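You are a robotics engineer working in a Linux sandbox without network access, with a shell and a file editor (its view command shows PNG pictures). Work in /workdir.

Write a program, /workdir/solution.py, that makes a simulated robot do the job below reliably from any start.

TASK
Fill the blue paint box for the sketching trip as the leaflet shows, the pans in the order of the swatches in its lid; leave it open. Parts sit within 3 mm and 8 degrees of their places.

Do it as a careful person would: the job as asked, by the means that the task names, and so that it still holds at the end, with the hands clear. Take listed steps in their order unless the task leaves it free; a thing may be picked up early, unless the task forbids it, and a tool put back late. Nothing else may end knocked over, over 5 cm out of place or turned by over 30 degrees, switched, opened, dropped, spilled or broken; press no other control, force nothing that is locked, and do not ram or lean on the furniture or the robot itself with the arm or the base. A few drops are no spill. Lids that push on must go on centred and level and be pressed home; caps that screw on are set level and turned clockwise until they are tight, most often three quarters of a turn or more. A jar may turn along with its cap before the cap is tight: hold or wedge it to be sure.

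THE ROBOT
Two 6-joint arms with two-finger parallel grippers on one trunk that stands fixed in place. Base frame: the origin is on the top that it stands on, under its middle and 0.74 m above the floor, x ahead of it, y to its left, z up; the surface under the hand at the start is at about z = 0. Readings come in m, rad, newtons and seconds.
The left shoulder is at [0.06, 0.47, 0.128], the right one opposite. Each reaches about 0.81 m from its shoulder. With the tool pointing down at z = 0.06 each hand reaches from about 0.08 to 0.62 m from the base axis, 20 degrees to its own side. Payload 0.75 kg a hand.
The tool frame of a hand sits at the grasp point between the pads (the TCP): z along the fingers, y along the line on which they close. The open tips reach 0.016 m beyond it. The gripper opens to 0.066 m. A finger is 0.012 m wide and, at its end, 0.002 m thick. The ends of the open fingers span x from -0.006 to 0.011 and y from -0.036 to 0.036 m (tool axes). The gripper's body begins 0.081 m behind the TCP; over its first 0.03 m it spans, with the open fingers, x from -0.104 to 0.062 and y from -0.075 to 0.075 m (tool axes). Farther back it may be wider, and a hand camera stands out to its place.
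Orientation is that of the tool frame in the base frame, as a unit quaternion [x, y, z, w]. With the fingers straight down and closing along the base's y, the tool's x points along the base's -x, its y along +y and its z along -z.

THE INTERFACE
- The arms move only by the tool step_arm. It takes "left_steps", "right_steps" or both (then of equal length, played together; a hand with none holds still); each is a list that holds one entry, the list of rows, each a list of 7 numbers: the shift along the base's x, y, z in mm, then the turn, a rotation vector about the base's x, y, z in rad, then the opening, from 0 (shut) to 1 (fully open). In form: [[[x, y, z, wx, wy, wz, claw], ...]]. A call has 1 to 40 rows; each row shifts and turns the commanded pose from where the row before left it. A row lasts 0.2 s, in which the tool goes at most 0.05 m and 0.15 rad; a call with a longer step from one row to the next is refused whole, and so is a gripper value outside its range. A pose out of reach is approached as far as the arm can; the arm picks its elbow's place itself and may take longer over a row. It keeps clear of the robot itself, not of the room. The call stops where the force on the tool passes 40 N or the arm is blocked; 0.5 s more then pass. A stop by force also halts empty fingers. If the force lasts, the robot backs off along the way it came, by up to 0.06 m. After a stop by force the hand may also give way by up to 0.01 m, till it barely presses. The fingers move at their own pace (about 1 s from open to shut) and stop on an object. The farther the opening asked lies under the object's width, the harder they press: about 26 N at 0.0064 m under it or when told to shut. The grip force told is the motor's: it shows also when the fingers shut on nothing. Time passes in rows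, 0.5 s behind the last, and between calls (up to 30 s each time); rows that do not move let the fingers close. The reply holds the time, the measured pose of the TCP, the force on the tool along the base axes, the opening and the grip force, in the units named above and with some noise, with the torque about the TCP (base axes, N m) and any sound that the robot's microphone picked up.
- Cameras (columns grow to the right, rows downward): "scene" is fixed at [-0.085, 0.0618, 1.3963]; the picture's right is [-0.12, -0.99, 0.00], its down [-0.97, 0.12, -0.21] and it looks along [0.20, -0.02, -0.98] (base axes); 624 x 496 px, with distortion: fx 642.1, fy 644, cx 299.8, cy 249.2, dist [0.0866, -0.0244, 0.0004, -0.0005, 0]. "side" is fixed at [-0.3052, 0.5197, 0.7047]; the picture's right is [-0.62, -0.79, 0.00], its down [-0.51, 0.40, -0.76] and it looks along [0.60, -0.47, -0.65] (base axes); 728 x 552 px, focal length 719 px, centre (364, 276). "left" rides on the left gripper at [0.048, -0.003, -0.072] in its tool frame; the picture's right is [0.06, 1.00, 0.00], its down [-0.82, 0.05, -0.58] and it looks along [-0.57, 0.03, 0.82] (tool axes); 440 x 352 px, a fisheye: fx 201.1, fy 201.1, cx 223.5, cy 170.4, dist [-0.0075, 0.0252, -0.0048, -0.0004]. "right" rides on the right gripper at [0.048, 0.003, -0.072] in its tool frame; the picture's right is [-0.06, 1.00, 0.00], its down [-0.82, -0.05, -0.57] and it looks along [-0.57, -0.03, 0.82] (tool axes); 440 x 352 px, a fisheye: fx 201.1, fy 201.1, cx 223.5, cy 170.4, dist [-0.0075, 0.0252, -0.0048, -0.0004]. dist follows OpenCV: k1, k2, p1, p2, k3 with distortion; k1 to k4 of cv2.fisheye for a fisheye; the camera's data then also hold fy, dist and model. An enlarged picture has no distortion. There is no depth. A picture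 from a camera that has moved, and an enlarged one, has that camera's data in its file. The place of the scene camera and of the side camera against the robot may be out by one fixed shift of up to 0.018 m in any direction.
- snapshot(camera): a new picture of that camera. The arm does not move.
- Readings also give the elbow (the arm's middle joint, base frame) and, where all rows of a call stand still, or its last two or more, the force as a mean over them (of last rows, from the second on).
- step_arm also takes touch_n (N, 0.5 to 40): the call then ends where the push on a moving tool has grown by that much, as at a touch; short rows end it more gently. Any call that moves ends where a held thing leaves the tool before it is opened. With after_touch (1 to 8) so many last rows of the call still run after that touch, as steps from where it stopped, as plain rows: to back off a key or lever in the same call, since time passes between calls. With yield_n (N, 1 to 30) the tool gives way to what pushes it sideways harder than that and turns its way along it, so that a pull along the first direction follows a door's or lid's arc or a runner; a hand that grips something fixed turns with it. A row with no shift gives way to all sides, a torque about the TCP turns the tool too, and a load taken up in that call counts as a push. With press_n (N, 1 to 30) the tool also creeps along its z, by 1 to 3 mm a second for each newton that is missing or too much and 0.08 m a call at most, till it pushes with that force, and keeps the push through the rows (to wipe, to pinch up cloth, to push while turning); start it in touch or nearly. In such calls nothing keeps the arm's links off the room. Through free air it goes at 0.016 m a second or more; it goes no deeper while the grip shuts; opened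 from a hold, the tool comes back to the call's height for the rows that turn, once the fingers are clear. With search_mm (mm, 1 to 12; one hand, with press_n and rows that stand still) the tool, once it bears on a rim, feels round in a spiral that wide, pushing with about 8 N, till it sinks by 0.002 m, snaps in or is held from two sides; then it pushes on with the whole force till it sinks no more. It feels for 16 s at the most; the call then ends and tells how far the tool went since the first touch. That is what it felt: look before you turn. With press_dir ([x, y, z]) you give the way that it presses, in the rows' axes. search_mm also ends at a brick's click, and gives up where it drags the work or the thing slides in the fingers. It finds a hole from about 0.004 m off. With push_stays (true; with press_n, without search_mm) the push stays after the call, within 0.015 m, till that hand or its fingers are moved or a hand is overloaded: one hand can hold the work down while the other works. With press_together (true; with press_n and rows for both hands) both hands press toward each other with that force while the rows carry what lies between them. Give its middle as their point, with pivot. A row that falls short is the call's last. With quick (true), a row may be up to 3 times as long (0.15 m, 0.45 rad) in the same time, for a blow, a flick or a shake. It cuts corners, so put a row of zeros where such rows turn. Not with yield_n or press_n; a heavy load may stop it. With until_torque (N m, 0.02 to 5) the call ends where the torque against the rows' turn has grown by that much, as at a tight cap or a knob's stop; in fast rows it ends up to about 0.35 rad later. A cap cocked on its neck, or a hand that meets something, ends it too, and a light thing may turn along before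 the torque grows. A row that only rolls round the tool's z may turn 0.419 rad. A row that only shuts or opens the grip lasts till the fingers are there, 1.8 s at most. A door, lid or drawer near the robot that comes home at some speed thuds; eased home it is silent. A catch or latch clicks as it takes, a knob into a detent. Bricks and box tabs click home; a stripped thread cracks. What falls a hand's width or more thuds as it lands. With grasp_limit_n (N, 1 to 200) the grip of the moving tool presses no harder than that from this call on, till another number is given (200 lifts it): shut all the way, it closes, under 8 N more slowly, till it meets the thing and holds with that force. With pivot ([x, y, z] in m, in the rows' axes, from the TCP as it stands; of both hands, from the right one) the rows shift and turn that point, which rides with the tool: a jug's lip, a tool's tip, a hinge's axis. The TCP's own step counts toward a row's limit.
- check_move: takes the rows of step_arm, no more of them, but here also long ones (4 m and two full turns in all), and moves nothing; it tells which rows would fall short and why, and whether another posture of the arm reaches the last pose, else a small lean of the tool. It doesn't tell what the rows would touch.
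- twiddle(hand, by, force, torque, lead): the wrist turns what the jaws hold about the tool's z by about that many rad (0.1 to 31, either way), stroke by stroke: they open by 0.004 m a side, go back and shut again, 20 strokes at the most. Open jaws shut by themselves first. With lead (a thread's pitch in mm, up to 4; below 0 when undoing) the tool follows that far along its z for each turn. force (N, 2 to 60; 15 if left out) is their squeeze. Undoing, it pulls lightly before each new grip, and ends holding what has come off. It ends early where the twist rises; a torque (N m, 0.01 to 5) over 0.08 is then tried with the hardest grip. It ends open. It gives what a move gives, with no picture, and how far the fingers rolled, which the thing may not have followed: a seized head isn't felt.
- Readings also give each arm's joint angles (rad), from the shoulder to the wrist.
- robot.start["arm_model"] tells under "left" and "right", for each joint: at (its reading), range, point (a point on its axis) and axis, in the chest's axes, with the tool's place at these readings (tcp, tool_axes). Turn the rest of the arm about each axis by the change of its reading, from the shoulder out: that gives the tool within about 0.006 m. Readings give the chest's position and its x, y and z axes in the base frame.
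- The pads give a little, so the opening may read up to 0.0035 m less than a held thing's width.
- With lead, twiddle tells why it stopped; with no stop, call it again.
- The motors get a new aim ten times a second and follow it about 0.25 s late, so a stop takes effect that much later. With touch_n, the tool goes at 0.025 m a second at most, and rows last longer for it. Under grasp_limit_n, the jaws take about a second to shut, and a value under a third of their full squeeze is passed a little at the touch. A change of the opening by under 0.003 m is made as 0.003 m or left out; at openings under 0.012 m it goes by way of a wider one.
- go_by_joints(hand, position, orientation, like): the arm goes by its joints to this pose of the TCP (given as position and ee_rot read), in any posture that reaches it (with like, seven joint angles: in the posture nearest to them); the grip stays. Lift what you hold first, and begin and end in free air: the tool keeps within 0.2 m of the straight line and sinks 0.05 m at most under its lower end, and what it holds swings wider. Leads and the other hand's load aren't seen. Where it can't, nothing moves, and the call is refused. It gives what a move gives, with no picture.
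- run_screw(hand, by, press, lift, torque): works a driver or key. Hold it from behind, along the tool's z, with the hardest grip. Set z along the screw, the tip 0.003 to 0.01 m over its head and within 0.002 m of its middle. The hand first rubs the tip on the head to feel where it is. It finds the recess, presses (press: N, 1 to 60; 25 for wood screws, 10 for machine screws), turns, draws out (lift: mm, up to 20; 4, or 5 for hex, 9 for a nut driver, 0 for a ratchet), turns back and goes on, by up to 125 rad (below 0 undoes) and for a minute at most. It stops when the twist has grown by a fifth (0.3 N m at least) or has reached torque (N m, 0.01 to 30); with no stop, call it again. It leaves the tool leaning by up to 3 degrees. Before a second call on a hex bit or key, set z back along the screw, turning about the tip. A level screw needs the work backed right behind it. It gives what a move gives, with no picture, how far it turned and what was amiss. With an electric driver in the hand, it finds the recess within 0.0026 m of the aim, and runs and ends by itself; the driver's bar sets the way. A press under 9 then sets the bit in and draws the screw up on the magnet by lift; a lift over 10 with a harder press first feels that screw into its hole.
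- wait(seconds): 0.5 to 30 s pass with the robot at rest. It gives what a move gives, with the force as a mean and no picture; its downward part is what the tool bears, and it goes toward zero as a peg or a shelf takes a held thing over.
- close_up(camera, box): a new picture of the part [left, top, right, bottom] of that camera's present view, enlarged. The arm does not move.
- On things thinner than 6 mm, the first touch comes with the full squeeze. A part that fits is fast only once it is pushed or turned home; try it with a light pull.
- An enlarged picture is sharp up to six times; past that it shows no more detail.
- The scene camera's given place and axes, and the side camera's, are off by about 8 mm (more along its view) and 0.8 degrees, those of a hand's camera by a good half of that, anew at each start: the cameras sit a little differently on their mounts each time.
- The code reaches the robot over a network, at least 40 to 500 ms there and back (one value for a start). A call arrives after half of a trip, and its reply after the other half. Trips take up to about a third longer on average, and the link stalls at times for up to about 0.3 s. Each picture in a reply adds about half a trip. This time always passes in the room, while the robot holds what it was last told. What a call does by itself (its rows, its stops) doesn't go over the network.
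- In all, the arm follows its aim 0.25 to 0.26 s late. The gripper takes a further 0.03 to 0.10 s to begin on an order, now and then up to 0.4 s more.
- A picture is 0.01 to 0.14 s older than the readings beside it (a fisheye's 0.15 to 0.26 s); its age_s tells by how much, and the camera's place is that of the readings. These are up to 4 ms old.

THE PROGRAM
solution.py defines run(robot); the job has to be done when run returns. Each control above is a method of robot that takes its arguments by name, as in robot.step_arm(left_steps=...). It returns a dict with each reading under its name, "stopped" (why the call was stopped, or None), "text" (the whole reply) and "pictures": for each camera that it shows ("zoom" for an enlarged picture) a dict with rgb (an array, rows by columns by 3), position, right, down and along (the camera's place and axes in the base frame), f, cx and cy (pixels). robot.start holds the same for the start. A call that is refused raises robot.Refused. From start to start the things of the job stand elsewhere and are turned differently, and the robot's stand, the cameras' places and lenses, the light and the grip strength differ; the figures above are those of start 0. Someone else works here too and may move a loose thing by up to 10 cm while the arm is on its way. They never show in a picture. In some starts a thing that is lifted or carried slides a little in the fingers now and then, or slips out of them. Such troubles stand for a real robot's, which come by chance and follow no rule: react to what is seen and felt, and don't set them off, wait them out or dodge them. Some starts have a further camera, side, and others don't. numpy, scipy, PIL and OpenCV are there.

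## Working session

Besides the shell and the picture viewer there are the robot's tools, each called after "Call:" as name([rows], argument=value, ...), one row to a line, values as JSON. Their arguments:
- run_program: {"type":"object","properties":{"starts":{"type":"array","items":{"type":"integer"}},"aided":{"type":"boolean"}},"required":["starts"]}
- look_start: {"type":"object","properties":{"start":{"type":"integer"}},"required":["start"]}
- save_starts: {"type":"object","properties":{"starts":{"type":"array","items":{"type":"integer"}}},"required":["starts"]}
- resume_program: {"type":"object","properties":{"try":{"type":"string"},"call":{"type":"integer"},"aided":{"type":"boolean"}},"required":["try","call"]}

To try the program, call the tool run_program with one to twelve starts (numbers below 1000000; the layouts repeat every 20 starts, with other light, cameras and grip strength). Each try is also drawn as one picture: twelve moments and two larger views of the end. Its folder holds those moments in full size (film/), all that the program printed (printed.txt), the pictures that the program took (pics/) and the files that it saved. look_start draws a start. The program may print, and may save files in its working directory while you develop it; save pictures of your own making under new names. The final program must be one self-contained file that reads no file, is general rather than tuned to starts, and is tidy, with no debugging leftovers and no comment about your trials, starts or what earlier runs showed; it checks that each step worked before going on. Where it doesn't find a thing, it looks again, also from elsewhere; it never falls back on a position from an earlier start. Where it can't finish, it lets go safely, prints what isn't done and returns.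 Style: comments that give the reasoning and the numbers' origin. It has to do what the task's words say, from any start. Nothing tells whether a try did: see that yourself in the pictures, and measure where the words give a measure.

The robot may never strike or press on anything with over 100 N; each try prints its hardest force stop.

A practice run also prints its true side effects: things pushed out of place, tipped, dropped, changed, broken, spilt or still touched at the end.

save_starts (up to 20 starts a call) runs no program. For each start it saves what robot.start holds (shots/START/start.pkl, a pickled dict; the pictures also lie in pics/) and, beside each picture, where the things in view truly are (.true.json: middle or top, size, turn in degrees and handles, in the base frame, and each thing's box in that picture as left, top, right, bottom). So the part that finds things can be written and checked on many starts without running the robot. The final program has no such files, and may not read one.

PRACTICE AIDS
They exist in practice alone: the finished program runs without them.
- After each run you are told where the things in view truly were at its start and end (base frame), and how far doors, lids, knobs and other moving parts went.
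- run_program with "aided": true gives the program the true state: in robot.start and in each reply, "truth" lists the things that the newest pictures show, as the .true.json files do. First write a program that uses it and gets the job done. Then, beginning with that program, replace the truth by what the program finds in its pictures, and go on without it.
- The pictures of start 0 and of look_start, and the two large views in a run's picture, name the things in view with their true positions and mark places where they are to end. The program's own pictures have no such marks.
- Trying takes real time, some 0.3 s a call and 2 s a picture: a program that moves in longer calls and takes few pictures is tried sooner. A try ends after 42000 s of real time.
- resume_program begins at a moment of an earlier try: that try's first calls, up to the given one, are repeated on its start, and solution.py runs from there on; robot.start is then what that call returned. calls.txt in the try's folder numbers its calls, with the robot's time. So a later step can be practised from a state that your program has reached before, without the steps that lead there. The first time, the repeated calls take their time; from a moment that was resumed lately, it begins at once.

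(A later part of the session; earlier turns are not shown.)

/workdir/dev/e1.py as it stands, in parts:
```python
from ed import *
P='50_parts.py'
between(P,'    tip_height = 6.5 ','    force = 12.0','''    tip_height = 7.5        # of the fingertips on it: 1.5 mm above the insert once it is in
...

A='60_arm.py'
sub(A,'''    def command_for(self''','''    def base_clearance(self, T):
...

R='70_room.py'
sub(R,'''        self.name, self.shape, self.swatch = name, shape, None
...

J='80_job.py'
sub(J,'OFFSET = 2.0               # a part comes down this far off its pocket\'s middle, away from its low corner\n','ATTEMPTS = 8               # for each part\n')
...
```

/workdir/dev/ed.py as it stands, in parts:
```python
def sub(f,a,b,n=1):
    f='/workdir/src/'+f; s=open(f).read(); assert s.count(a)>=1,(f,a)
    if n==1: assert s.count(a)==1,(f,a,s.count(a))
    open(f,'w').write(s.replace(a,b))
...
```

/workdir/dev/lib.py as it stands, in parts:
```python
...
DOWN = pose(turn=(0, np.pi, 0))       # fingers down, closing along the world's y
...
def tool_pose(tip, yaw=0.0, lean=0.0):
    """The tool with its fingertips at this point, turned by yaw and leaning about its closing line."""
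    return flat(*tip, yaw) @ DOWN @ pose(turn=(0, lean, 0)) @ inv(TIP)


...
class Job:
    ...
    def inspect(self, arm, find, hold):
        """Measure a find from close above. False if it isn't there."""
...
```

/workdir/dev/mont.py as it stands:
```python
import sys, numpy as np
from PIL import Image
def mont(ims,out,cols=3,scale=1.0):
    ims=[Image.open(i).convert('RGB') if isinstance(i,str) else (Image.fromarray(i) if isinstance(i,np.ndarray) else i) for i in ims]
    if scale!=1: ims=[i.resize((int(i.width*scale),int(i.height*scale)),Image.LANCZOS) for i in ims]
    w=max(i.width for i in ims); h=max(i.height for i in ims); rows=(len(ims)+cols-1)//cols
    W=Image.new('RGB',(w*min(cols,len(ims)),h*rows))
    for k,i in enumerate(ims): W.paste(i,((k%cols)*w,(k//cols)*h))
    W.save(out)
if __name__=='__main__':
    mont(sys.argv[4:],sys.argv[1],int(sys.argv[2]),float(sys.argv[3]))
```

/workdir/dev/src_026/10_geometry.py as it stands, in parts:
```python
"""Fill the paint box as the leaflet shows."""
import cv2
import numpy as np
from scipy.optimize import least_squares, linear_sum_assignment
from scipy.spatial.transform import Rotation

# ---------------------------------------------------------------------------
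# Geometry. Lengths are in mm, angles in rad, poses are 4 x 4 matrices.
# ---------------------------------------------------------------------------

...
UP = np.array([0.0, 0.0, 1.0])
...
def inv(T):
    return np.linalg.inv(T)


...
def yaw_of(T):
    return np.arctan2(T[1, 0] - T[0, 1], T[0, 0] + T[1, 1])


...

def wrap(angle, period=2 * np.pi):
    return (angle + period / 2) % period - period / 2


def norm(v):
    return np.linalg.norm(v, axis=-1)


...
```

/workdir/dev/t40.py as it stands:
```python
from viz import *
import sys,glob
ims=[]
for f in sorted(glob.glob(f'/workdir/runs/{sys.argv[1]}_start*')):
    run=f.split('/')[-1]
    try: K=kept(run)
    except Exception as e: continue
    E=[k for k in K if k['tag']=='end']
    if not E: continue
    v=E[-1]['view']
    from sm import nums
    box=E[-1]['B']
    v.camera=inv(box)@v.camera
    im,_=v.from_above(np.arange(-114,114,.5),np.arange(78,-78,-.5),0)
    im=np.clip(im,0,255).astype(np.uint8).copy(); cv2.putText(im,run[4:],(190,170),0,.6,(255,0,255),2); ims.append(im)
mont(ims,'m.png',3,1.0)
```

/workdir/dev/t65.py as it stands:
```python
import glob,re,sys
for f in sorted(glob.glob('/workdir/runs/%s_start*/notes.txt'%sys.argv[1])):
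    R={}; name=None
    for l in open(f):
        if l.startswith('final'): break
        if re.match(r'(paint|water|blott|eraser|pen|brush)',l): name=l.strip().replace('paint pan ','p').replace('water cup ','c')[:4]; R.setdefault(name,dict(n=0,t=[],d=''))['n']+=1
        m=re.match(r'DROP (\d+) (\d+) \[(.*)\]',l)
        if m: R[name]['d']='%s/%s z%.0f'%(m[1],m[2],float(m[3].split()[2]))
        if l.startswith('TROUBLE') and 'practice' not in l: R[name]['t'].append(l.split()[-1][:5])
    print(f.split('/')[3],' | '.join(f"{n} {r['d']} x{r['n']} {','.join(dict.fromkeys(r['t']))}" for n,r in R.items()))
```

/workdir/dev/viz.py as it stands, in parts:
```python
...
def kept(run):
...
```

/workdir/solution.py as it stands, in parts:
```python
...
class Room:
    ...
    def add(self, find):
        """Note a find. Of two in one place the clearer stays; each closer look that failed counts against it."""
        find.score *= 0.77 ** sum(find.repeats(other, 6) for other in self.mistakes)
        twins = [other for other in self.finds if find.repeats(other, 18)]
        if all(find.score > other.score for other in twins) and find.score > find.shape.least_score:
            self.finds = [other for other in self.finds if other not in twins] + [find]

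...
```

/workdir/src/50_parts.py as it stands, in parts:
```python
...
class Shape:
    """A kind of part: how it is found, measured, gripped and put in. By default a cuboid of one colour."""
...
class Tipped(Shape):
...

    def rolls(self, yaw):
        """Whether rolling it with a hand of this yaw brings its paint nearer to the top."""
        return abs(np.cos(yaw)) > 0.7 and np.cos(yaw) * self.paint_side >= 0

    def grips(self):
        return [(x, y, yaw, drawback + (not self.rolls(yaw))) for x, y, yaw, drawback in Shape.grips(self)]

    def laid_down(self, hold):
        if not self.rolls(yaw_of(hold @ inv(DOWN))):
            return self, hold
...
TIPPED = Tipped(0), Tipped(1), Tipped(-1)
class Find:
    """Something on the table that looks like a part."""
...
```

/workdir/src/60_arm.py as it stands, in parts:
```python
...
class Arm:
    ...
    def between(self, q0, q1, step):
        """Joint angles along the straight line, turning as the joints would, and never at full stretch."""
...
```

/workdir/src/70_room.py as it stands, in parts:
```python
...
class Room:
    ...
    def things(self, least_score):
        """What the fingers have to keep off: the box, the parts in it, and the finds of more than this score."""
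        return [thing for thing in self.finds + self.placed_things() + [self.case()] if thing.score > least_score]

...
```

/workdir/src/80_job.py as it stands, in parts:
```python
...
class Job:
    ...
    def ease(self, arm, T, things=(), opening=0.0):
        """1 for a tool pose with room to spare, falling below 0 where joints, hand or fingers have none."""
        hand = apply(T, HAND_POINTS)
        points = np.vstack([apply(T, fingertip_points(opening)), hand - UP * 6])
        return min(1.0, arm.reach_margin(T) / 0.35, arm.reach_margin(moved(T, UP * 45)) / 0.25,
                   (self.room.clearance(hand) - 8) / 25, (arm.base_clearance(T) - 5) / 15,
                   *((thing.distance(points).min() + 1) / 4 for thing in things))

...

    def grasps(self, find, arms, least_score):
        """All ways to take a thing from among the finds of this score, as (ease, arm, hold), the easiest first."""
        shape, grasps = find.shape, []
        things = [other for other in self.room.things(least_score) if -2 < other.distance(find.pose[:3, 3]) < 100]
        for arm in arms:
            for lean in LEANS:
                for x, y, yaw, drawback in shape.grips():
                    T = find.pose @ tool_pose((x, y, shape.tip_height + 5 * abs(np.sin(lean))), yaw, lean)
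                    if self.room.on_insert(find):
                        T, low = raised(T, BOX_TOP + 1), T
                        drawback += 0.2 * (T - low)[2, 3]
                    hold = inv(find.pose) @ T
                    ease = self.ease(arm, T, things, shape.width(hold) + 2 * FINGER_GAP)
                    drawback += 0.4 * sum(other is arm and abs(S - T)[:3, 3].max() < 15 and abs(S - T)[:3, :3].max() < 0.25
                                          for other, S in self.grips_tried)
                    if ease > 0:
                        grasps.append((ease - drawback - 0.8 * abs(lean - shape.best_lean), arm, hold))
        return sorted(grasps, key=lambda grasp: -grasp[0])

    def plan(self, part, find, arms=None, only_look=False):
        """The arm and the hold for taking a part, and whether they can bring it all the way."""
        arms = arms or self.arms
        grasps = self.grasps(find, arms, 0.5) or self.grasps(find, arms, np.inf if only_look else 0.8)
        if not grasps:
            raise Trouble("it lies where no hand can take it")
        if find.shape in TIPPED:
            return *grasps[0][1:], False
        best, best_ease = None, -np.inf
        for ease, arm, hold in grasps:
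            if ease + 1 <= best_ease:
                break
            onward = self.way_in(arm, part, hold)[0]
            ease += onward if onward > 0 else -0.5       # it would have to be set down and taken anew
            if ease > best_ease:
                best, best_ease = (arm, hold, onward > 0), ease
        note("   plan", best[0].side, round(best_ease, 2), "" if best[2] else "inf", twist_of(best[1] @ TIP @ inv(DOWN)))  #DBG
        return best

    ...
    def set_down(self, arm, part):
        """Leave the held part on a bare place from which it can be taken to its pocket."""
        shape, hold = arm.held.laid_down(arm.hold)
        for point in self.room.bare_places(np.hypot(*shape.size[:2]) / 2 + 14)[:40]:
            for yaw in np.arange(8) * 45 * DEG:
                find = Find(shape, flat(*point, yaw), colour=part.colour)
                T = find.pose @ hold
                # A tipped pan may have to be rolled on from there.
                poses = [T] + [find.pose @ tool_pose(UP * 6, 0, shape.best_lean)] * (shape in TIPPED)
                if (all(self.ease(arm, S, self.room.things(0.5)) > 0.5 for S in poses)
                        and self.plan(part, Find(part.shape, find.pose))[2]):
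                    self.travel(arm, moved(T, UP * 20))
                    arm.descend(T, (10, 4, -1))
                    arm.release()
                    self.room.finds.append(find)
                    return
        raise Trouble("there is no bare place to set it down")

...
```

Call:
run_program(starts=[2,7,9,14], aided=true)

```text
start 2: the program ran to its end; ended at 949 s after 384 calls; force stops 0; side effects: none; picture: runs/027_start2/film.png
truly, at the start (base frame, m): blue paint box middle [0.319, -0.024, 0.008], turned -90.0 degrees; large yellow paint pan middle [0.274, 0.19, 0.006], turned 109.0 degrees; large orange paint pan middle [0.183, 0.025, 0.006], turned 116.0 degrees; large red paint pan middle [0.206, 0.106, 0.006], turned 75.0 degrees; large pink paint pan middle [0.354, 0.26, 0.006], turned 119.0 degrees; large purple paint pan middle [0.469, 0.181, 0.006], turned -90.0 degrees; large blue paint pan middle [0.509, 0.292, 0.006], turned 70.0 degrees; large teal paint pan middle [0.422, 0.127, 0.006], turned -6.0 degrees; large green paint pan middle [0.061, 0.227, 0.006], turned 82.0 degrees; large beige paint pan middle [0.346, 0.169, 0.006], turned -173.0 degrees; large brown paint pan middle [0.147, 0.208, 0.006], turned 180.0 degrees; large grey paint pan middle [0.394, 0.327, 0.006], turned 100.0 degrees; large black paint pan middle [0.268, 0.129, 0.006], turned 167.0 degrees; little water cup middle [0.412, -0.415, 0.011], turned -87.0 degrees; little water cup middle [0.414, -0.183, 0.011], turned -97.0 degrees; blotting block middle [0.111, -0.056, 0.01], turned -169.0 degrees
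truly, at the end (base frame, m): blue paint box middle [0.317, -0.027, 0.008], turned -90.0 degrees; large yellow paint pan middle [0.274, 0.19, 0.006], turned 109.0 degrees; large orange paint pan middle [0.367, 0.04, 0.018], turned 90.0 degrees; large red paint pan middle [0.206, 0.106, 0.006], turned 75.0 degrees; large pink paint pan middle [0.367, -0.008, 0.018], turned 91.0 degrees; large purple paint pan middle [0.469, 0.181, 0.006], turned -90.0 degrees; large blue paint pan middle [0.509, 0.292, 0.006], turned 70.0 degrees; large teal paint pan middle [0.422, 0.127, 0.006], turned -6.0 degrees; large green paint pan middle [0.061, 0.227, 0.006], turned 82.0 degrees; large beige paint pan middle [0.319, 0.016, 0.018], turned -90.0 degrees; large brown paint pan middle [0.319, -0.009, 0.018], turned -90.0 degrees; large grey paint pan middle [0.394, 0.327, 0.006], turned 100.0 degrees; large black paint pan middle [0.268, 0.129, 0.006], turned 167.0 degrees; little water cup middle [0.412, -0.415, 0.011], turned -87.0 degrees; little water cup middle [0.414, -0.183, 0.011], turned -97.0 degrees; blotting block middle [0.111, -0.056, 0.01], turned -169.0 degrees
paint pan 2 True; paint pan 4 True; paint pan 9 True; paint pan 10 True;

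start 7: the program ran to its end; ended at 848 s after 372 calls; force stops 0; side effects: none; picture: runs/027_start7/film.png
truly, at the start (base frame, m): blue paint box middle [0.31, -0.04, 0.008], turned -90.0 degrees; large yellow paint pan middle [0.339, 0.208, 0.006], turned -136.0 degrees; large orange paint pan middle [0.486, 0.237, 0.006], turned 42.0 degrees; large red paint pan middle [0.564, 0.262, 0.006], turned 14.0 degrees; large pink paint pan middle [0.335, 0.131, 0.006], turned -154.0 degrees; large purple paint pan middle [0.439, 0.113, 0.006], turned -43.0 degrees; large blue paint pan middle [0.445, 0.172, 0.006], turned -23.0 degrees; large teal paint pan middle [0.458, 0.302, 0.006], turned -101.0 degrees; large green paint pan middle [0.29, 0.26, 0.006], turned -132.0 degrees; large beige paint pan middle [0.136, 0.032, 0.006], turned 3.0 degrees; large brown paint pan middle [0.172, -0.038, 0.006], turned -108.0 degrees; large grey paint pan middle [0.226, 0.257, 0.006], turned -153.0 degrees; large black paint pan middle [0.398, 0.366, 0.006], turned 101.0 degrees; little water cup middle [0.247, -0.281, 0.011], turned 17.0 degrees; little water cup middle [0.48, -0.227, 0.011], turned 113.0 degrees; blotting block middle [0.516, -0.349, 0.01], turned -48.0 degrees
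truly, at the end (base frame, m): blue paint box middle [0.311, -0.04, 0.008], turned -90.0 degrees; large yellow paint pan middle [0.339, 0.208, 0.006], turned -136.0 degrees; large orange paint pan middle [0.36, 0.026, 0.018], turned 89.0 degrees; large red paint pan middle [0.564, 0.262, 0.006], turned 14.0 degrees; large pink paint pan middle [0.335, 0.131, 0.006], turned -154.0 degrees; large purple paint pan middle [0.439, 0.113, 0.006], turned -43.0 degrees; large blue paint pan middle [0.445, 0.172, 0.006], turned -23.0 degrees; large teal paint pan middle [0.458, 0.302, 0.006], turned -101.0 degrees; large green paint pan middle [0.29, 0.26, 0.006], turned -132.0 degrees; large beige paint pan middle [0.313, 0.002, 0.018], turned -91.0 degrees; large brown paint pan middle [0.172, -0.038, 0.006], turned -108.0 degrees; large grey paint pan middle [0.313, -0.045, 0.018], turned 90.0 degrees; large black paint pan middle [0.313, -0.07, 0.018], turned 90.0 degrees; little water cup middle [0.247, -0.281, 0.011], turned 17.0 degrees; little water cup middle [0.48, -0.227, 0.011], turned 113.0 degrees; blotting block middle [0.516, -0.349, 0.01], turned -48.0 degrees
paint pan 2 True; paint pan 9 True; paint pan 11 True; paint pan 12 True;

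start 9: the program ran to its end; ended at 783 s after 370 calls; force stops 0; side effects: none; picture: runs/027_start9/film.png
truly, at the start (base frame, m): blue paint box middle [0.31, -0.04, 0.008], turned -90.0 degrees; large yellow paint pan middle [0.32, 0.141, 0.006], turned 61.0 degrees; large orange paint pan middle [0.165, 0.013, 0.006], turned 158.0 degrees; large red paint pan middle [0.568, 0.246, 0.006], turned -63.0 degrees; large pink paint pan middle [0.326, 0.424, 0.006], turned -56.0 degrees; large purple paint pan middle [0.436, 0.151, 0.006], turned 77.0 degrees; large blue paint pan middle [0.497, 0.163, 0.006], turned -128.0 degrees; large teal paint pan middle [0.093, 0.103, 0.006], turned 104.0 degrees; large green paint pan middle [0.312, 0.345, 0.006], turned 136.0 degrees; large beige paint pan middle [0.302, 0.209, 0.006], turned -104.0 degrees; large brown paint pan middle [0.254, 0.175, 0.006], turned -15.0 degrees; large grey paint pan middle [0.159, 0.1, 0.006], turned 132.0 degrees; large black paint pan middle [0.294, 0.282, 0.006], turned 74.0 degrees; little water cup middle [0.113, -0.27, 0.011], turned 76.0 degrees; little water cup middle [0.146, -0.203, 0.011], turned 106.0 degrees; blotting block middle [0.368, -0.358, 0.01], turned 13.0 degrees
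truly, at the end (base frame, m): blue paint box middle [0.31, -0.04, 0.008], turned -90.0 degrees; large yellow paint pan middle [0.36, 0.051, 0.018], turned -90.0 degrees; large orange paint pan middle [0.165, 0.013, 0.006], turned 158.0 degrees; large red paint pan middle [0.36, 0.003, 0.018], turned -90.0 degrees; large pink paint pan middle [0.326, 0.424, 0.006], turned -56.0 degrees; large purple paint pan middle [0.436, 0.151, 0.006], turned 77.0 degrees; large blue paint pan middle [0.496, 0.161, 0.006], turned -129.0 degrees; large teal paint pan middle [0.311, 0.05, 0.018], turned 90.0 degrees; large green paint pan middle [0.312, 0.345, 0.006], turned 136.0 degrees; large beige paint pan middle [0.311, 0.003, 0.018], turned 90.0 degrees; large brown paint pan middle [0.254, 0.175, 0.006], turned -15.0 degrees; large grey paint pan middle [0.159, 0.1, 0.006], turned 132.0 degrees; large black paint pan middle [0.294, 0.282, 0.006], turned 74.0 degrees; little water cup middle [0.113, -0.27, 0.011], turned 76.0 degrees; little water cup middle [0.146, -0.203, 0.011], turned 106.0 degrees; blotting block middle [0.368, -0.358, 0.01], turned 13.0 degrees
paint pan 1 True; paint pan 3 True; paint pan 7 True; paint pan 9 True;

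start 14: the program ran to its end; ended at 868 s after 356 calls; force stops 0; side effects: none; picture: runs/027_start14/film.png
truly, at the start (base frame, m): blue paint box middle [0.213, -0.006, 0.008], turned -88.0 degrees; large yellow paint pan middle [0.194, 0.384, 0.006], turned 51.0 degrees; large orange paint pan middle [0.084, 0.01, 0.006], turned -12.0 degrees; large red paint pan middle [0.34, 0.123, 0.006], turned -99.0 degrees; large pink paint pan middle [0.37, 0.195, 0.006], turned 34.0 degrees; large purple paint pan middle [0.199, 0.236, 0.006], turned -12.0 degrees; large blue paint pan middle [0.221, 0.154, 0.006], turned 153.0 degrees; large teal paint pan middle [0.072, 0.092, 0.006], turned -122.0 degrees; large green paint pan middle [0.323, 0.255, 0.006], turned -175.0 degrees; large beige paint pan middle [0.319, 0.206, 0.006], turned -121.0 degrees; large brown paint pan middle [0.064, 0.274, 0.006], turned -1.0 degrees; large grey paint pan middle [0.401, 0.381, 0.006], turned 151.0 degrees; large black paint pan middle [0.164, 0.313, 0.006], turned 157.0 degrees; little water cup middle [-0.031, -0.2, 0.011], turned -71.0 degrees; little water cup middle [0.346, -0.238, 0.011], turned -71.0 degrees; blotting block middle [-0.016, -0.106, 0.01], turned 43.0 degrees
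truly, at the end (base frame, m): blue paint box middle [0.213, -0.005, 0.008], turned -89.0 degrees; large yellow paint pan middle [0.194, 0.384, 0.006], turned 51.0 degrees; large orange paint pan middle [0.261, 0.062, 0.018], turned -89.0 degrees; large red paint pan middle [0.34, 0.123, 0.006], turned -99.0 degrees; large pink paint pan middle [0.37, 0.195, 0.006], turned 34.0 degrees; large purple paint pan middle [0.199, 0.236, 0.006], turned -12.0 degrees; large blue paint pan middle [0.264, -0.034, 0.018], turned -88.0 degrees; large teal paint pan middle [0.072, 0.092, 0.006], turned -122.0 degrees; large green paint pan middle [0.214, 0.061, 0.018], turned 91.0 degrees; large beige paint pan middle [0.319, 0.206, 0.006], turned -121.0 degrees; large brown paint pan middle [0.214, 0.013, 0.018], turned -88.0 degrees; large grey paint pan middle [0.401, 0.381, 0.006], turned 151.0 degrees; large black paint pan middle [0.164, 0.313, 0.006], turned 157.0 degrees; little water cup middle [-0.031, -0.2, 0.011], turned -71.0 degrees; little water cup middle [0.346, -0.238, 0.011], turned -71.0 degrees; blotting block middle [-0.016, -0.106, 0.01], turned 43.0 degrees
paint pan 2 True; paint pan 6 True; paint pan 8 True; paint pan 10 True;
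```

```bash
cd /workdir/dev; cp -r ../src src_027; python3 t65.py 027; for r in 2 7 9 14; do grep -c "inspect.*\] [01]" ../runs/027_start$r/notes.txt; done; python3 t40.py 027
```

```text
027_start14 
027_start2 
027_start7 
027_start9 
0
0
0
0
```

View /workdir/dev/m.png

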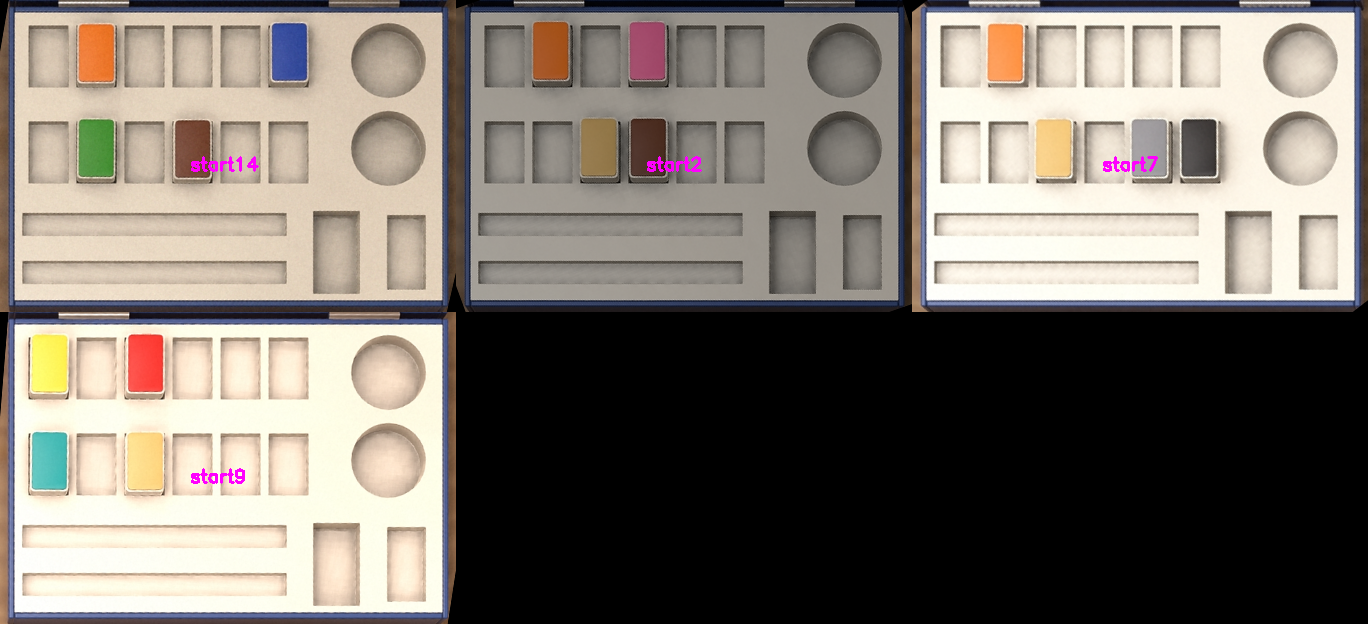

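```bash
cd /workdir/dev; sed -i '$ d' exp_drop_short.py; cat >> exp_drop_short.py <<'EOF'
def print(*a, **k):
    if k: builtins.print(*a, **k)
EOF
python3 - <<'EOF'
from viz import *
for r in (2,7,9,14):
    K=kept(f'027_start{r}')
    print(r,' '.join({'trouble scene':'S','inspect':'i'+str(k.get('side') if k.get('side') is not None else ''),'seated':'OK|','search':'?','trouble':'T'}.get(k['tag'],'') for k in K if k['tag'] not in('hold','box')))
EOF
```

```text
2 S i S i OK| i S i-1 i-1 i OK| i S i OK| i S i S i OK|  
7 S i S i OK| i S i OK| i S i OK| i S i1 S i OK|  
9 S i S i OK| i S i OK| i S i OK| i S i-1 i-1 i i OK|  
14 S i S i i S i0 i1 S i OK| i S i OK| i S i OK|  
```

```bash
cd /workdir; cat src/30_box.py src/40_kinematics.py; cat build.py; python3 build.py -; awk 'length>120{print FILENAME": "FNR": "length}' solution.py; wc -l solution.py; grep -n -i "note(\|keep(\|DBG\|start [0-9]\|trial\|run [0-9]" solution.py
```

```text
# ---------------------------------------------------------------------------
# The paint box. Its frame lies in the middle of the white insert's top, with x
# along the hinge to the right and y toward the hinge. The sizes were measured
# in enlarged pictures.
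# ---------------------------------------------------------------------------

BOX_TOP = 17.0
INSERT_SIZE = (214.0, 144.0)
CARD_CENTRE, CARD_SIZE = np.array([0.0, 153.0, -13.0]), (190.0, 120.0)
BOX_OUTLINE = ((-110.0, 110.0), (-75.0, 228.0))       # with the open lid
SWATCHES = np.array([(-74.3 + 29.7 * i, y, CARD_CENTRE[2]) for y in (179.5, 127.0) for i in range(6)])
PAN_POCKETS = [(-90.0 + 24 * i, y) for y in (50.0, 2.0) for i in range(6)]
CUP_POCKETS = [(80.0, 48.0), (80.0, 4.0)]
BLOCK_POCKET, ERASER_POCKET = (54.0, -48.0), (89.0, -48.0)
PEN_POCKET, BRUSH_POCKET = (-37.0, -34.0), (-37.0, -58.0)

INSERT_CORNERS = block_corners((-110, 0, 110), (-75, 0, 75), (0,))
INSERT_RIM = rect_edges(np.zeros(3), INSERT_SIZE)
BLUE_FRAMES = np.vstack([INSERT_RIM, rect_edges(CARD_CENTRE, CARD_SIZE)])


def blueness(rgb):
    """Near 1 on the box's blue and 0 on white, wood and black, whatever the exposure."""
    r, _, b = np.moveaxis(cv2.GaussianBlur(rgb, (0, 0), 0.7), -1, 0)
    return np.clip((b - r - 6) / (b + r + 30) / 0.2, 0, 1)


def search_box(view, xs, ys, angles):
    """The box's rough pose: a blue frame with a pale card in it, next to a pale insert on darker wood."""
    cell = xs[1] - xs[0]
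    rgb, seen = view.from_above(xs, ys, BOX_TOP)
    pale = np.clip(np.log((rgb.min(2) + 1) / np.median(rgb.min(2)[seen] + 1)) / 0.4, 0, 1)
    grid = np.arange(-int(270 / cell), int(270 / cell) + 1) * cell
    x, y = np.meshgrid(grid, grid)

    def within(centre, size, margin=0):
        return 1.0 * ((abs(x - centre[0]) < size[0] / 2 + margin) & (abs(y - centre[1]) < size[1] / 2 + margin))

    insert, card = within((0, 0), INSERT_SIZE), within(CARD_CENTRE, CARD_SIZE)
    lid_frame = within(CARD_CENTRE, CARD_SIZE, 15) - card
    surround = within((0, 0), INSERT_SIZE, 20) - insert
    templates = [mean_of(lid_frame) - mean_of(card), (mean_of(insert) - mean_of(surround) + mean_of(card)) / 2]
    score, angle = best_match([blueness(rgb) * seen, pale * seen], templates, angles)
    i, j = np.unravel_index(np.argmax(score), score.shape)
    return flat(xs[j], ys[i], BOX_TOP, angle[i, j])


def rough_box(view, edges, guess, spread, reaches):
    """The box's pose to about a pixel, in a picture that shows most of it.

    The pockets repeat every 24 mm, so the blue frames, which don't, come first. A wide
    search can stray, so narrower ones are tried too, and the pockets decide.
    """
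    blue, pale, fits = 2 * blueness(view.rgb), paleness(view), []
    for first in range(len(reaches)):
        start = fit_edges(view, blue, BLUE_FRAMES, guess, guess, spread, reaches[first:]).pose
        fits.append(fit_edges(view, pale, edges, start, guess, spread, (3, 2, 1.5)))
    return best_fit(fits)
# ---------------------------------------------------------------------------
# The arms' kinematics, from the arm model in robot.start.
# ---------------------------------------------------------------------------

UPPER_ARM, FOREARM, HAND = np.array([60.0, 0.0, 300.0]), 300.0, 199.7
UPPER_LENGTH, UPPER_BEND = np.hypot(60, 300), np.arctan2(60, 300)
JOINT_RANGE = np.array([(-3.05, 3.05), (-1.815, 1.222), (0.035, 3.107), (-3.05, 3.05), (-1.83, 2.2), (-3.05, 3.05)])
DOWN = pose(turn=(0, np.pi, 0))       # fingers down, closing along the world's y
TIP = pose((3.3, 0.0, 16.0))          # the middle between the fingertips, which are 10 mm wide


def turn_y(a):
    c, s = np.cos(a), np.sin(a)
    return np.array([[c, 0, s], [0, 1, 0], [-s, 0, c]])


def turn_z(a):
    c, s = np.cos(a), np.sin(a)
    return np.array([[c, -s, 0], [s, c, 0], [0, 0, 1]])


def tool_pose(tip, yaw=0.0, lean=0.0):
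    """The tool with its fingertips at this point, turned by yaw and leaning about its closing line."""
    return flat(*tip, yaw) @ DOWN @ pose(turn=(0, lean, 0)) @ inv(TIP)


class Kinematics:
    """One arm: the ideal chain that the readings follow, and the errors that the real one has.

    The errors are six joint offsets, three sags (shoulder, elbow and wrist give way with
    the load on them), the shoulder's place in the world, and the hand camera's place and
    turn on its mount.
    """

    ERROR_SPREAD = np.r_[[0.03, 0.02, 0.02, 0.05, 0.05, 0.05], [0.02] * 3, [25, 25, 1], [0.4] * 3, [0.008] * 3]

    def __init__(self, side, mount):
        self.sign = -1 if side == "left" else 1       # the left arm's roll joints count the other way
        self.shoulder = np.array([60.0, -470.0 * self.sign, 128.0])
        self.told_mount = mount                       # the camera on the tool, as the pictures state it
        self.seen_mount = mount                       # and as the fingertips in its picture show it
        self.errors = np.zeros(18)

    def forward(self, q):
        s, T = self.sign, np.eye(4)
        waist = turn_z(s * q[0])
        forearm = waist @ turn_y(q[1] + q[2])
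        T[:3, :3] = forearm @ turn_z(s * q[3]) @ turn_y(q[4]) @ turn_z(s * q[5])
        T[:3, 3] = self.shoulder + waist @ turn_y(q[1]) @ UPPER_ARM + FOREARM * forearm[:, 2] + HAND * T[:3, 2]
        return T

    def inverse(self, T):
        """Joint angles with the elbow up; out of reach, the elbow's angle is that of a straight arm."""
        s = self.sign
        wrist = T[:3, 3] - HAND * T[:3, 2] - self.shoulder
        azimuth = np.arctan2(wrist[1], wrist[0])
        cosine = (wrist @ wrist - UPPER_LENGTH**2 - FOREARM**2) / (2 * UPPER_LENGTH * FOREARM)
        bend = np.arccos(np.clip(cosine, -1, 1))
        upper = (np.arctan2(np.hypot(wrist[0], wrist[1]), wrist[2])
                 - np.arctan2(FOREARM * np.sin(bend), UPPER_LENGTH + FOREARM * np.cos(bend)))
        M = (turn_z(azimuth) @ turn_y(upper + bend)).T @ T[:3, :3]
        return np.array([s * azimuth, upper - UPPER_BEND, bend + UPPER_BEND, s * np.arctan2(M[1, 2], M[0, 2]),
                         np.arccos(np.clip(M[2, 2], -1, 1)), s * np.arctan2(M[2, 1], -M[2, 0])])

    @staticmethod
    def load(q):
        """The weight's moment about shoulder, elbow and wrist, up to a factor (m of lever)."""
        wrist = 0.05 * np.sin(q[1] + q[2] + q[4])
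        elbow = wrist + 0.21 * np.sin(q[1] + q[2])
        return np.array([elbow + 0.306 * np.sin(q[1] + UPPER_BEND), elbow, wrist])

    def offsets(self, q, errors):
        offsets = errors[:6].copy()
        offsets[[1, 2, 4]] += errors[6:9] * self.load(q)
        return offsets

    def true_tool(self, q, errors=None):
        """Where the tool really is at these joint readings."""
        errors = self.errors if errors is None else errors
        return moved(self.forward(q + self.offsets(q, errors)), errors[9:12])

    def readings_for(self, T):
        """The joint readings at which the tool really is at T."""
        q = self.inverse(moved(T, -self.errors[9:12]))
        return q - self.offsets(q - self.offsets(q, self.errors), self.errors)

    def mount(self, errors=None):
        errors = self.errors if errors is None else errors
        return TIP @ pose(errors[12:15], errors[15:]) @ inv(TIP) @ self.seen_mount

    def calibrate(self, sightings):
        """Fit the errors to pairs of joint readings and true camera poses; gives the misfits in mm."""
        def misfits(errors):
            mount = self.mount(errors)
            # Compared at the tool, where it matters. 0.1 degree weighs as much as 0.4 mm.
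            return np.array([twist_of(inv(camera @ inv(mount)) @ self.true_tool(q, errors))
                             for q, camera in sightings]) * ([1] * 3 + [230] * 3)

        def residuals(x):
            return np.r_[misfits(x * self.ERROR_SPREAD).ravel() / 0.4, x]

        self.errors = least_squares(residuals, self.errors / self.ERROR_SPREAD).x * self.ERROR_SPREAD
        return norm(misfits(self.errors))
import sys,glob
s=''.join(open(f).read().rstrip('\n')+'\n\n\n' for f in sorted(glob.glob('/workdir/src/[0-9]*.py'))).rstrip('\n')+'\n'
clean=''.join(l for l in s.splitlines(True) if '#DBG' not in l)
open('/workdir/dev/lib.py','w').write(clean)
if sys.argv[1:]==['-']: open('/workdir/solution.py','w').write(clean)
elif len(sys.argv)>1:
    for f in sys.argv[1:]: s+='\n\n'+open(f).read()
    open('/workdir/solution.py','w').write(s)
solution.py: 1046: 121
solution.py: 1333: 121
solution.py: 1552: 123
1879 solution.py
```

```bash
cd /workdir; sed -n '1046p;1333p;1552p' solution.py; python3 - <<'EOF'
import ast,re
s=open('solution.py').read(); t=ast.parse(s)
names=set()
for n in ast.walk(t):
    if isinstance(n,(ast.FunctionDef,ast.ClassDef)): names.add(n.name)
    elif isinstance(n,ast.Name) and isinstance(n.ctx,ast.Store): names.add(n.id)
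    elif isinstance(n,ast.Attribute) and isinstance(n.ctx,ast.Store): names.add(n.attr)
loads={n.id for n in ast.walk(t) if isinstance(n,ast.Name) and isinstance(n.ctx,ast.Load)}|{n.attr for n in ast.walk(t) if isinstance(n,ast.Attribute) and isinstance(n.ctx,ast.Load)}
print('never read:',sorted(names-loads))
for f in ast.walk(t):
    if isinstance(f,ast.FunctionDef):
        st={n.id for n in ast.walk(f) if isinstance(n,ast.Name) and isinstance(n.ctx,ast.Store)}|{a.arg for a in f.args.args}
        ld={n.id for n in ast.walk(f) if isinstance(n,ast.Name) and isinstance(n.ctx,ast.Load)}
        u=st-ld-{'_','self'}
        if u: print(f.name,u)
EOF
```

```text
        """Come down over T in stages. Joints that keep turning one way follow best, and each stage corrects the last."""
        rows, columns = np.nonzero(4 * cv2.distanceTransform(wooden.astype(np.uint8), cv2.DIST_L2, 3)[::6, ::6] > radius)
                    drawback += 0.4 * sum(other is arm and abs(S - T)[:3, 3].max() < 15 and abs(S - T)[:3, :3].max() < 0.25
never read: ['_', '__init__', 'wrap']
on_white {'colour'}
edges {'size'}
edges {'size', 'eye'}
edges {'size', 'eye'}
edges {'size'}
```

```bash
cd /workdir/dev; python3 - <<'EOF'
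from ed import *
sub('10_geometry.py','"""Fill the paint box as the leaflet shows."""','''"""Fill the paint box as the leaflet shows.

The leaflet's steps are: the twelve pans in the order of the lid's swatches, the two water cups,
the blotting block, the eraser, the pen and the brush.

The scene camera finds the box and the parts. The arms' readings are off by more than a pocket's
play, so each arm is first calibrated on the box, and its own camera then measures each part on the
table, in the fingers and in its pocket. After any trouble, the program looks anew and tries again.
"""''')
between('10_geometry.py','def wrap(','def norm(','')
open('dbg.py','a').write('def wrap(angle, period=2 * np.pi):\n    return (angle + period / 2) % period - period / 2\n')
sub('60_arm.py','Joints that keep turning one way follow best, and each stage corrects the last.','Joints that keep turning one way follow best; each stage corrects the last.')
sub('70_room.py','''        rows, columns = np.nonzero(4 * cv2.distanceTransform(wooden.astype(np.uint8), cv2.DIST_L2, 3)[::6, ::6] > radius)
''','''        free_radius = 4 * cv2.distanceTransform(wooden.astype(np.uint8), cv2.DIST_L2, 3)
        rows, columns = np.nonzero(free_radius[::6, ::6] > radius)
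''')
sub('80_job.py','''                    drawback += 0.4 * sum(other is arm and abs(S - T)[:3, 3].max() < 15 and abs(S - T)[:3, :3].max() < 0.25
                                          for other, S in self.grips_tried)
''','''                    drawback += 0.4 * self.times_tried(arm, T)
''')
sub('80_job.py','''    def grasps(self, find''','''    def times_tried(self, arm, T):
        """How often this arm has gripped within 15 mm and 15 degrees of T."""
        return sum(other is arm and abs(S - T)[:3, 3].max() < 15 and abs(S - T)[:3, :3].max() < 0.25
                   for other, S in self.grips_tried)

    def grasps(self, find''')
sub('50_parts.py','''    def rolls(self, yaw):
        """Whether rolling it with a hand of this yaw brings its paint nearer to the top."""
        return abs(np.cos(yaw)) > 0.7 and np.cos(yaw) * self.paint_side >= 0

    def grips(self):
        return [(x, y, yaw, drawback + (not self.rolls(yaw))) for x, y, yaw, drawback in Shape.grips(self)]

    def laid_down(self, hold):
        if not self.rolls(yaw_of(hold @ inv(DOWN))):''','''    def rolls(self, hold):
        """Whether rolling it in this hold brings its paint nearer to the top."""
        return abs(hold[1, 1]) > 0.7 and hold[1, 1] * self.paint_side >= 0

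    def grips(self):
        return [(x, y, yaw, drawback + (not self.rolls(tool_pose((x, y, 0), yaw))))
                for x, y, yaw, drawback in Shape.grips(self)]

    def laid_down(self, hold):
        if not self.rolls(hold):''')
sub('80_job.py','''            return *grasps[0][1:], False
''','''            _, arm, hold = grasps[0]
            return arm, hold, find.shape.rolls(hold)
''')
sub('80_job.py','''"""The arm and the hold for taking a part, and whether they can bring it all the way."""''','''"""The arm and the hold for taking a part, and whether they can put it in, or roll it if it is tipped."""''')
sub('80_job.py','''                # A tipped pan may have to be rolled on from there.
                poses = [T] + [find.pose @ tool_pose(UP * 6, 0, shape.best_lean)] * (shape in TIPPED)
                if (all(self.ease(arm, S, self.room.things(0.5)) > 0.5 for S in poses)
                        and self.plan(part, Find(part.shape, find.pose))[2]):
''','''                if self.ease(arm, T, self.room.things(0.5)) > 0.5 and self.plan(part, find)[2]:
''')
EOF
cd ..; python3 build.py dev/dbg.py; cd dev; timeout 500 python3 t26.py 2>&1 | grep -c "10/10"
```

```text
20
```

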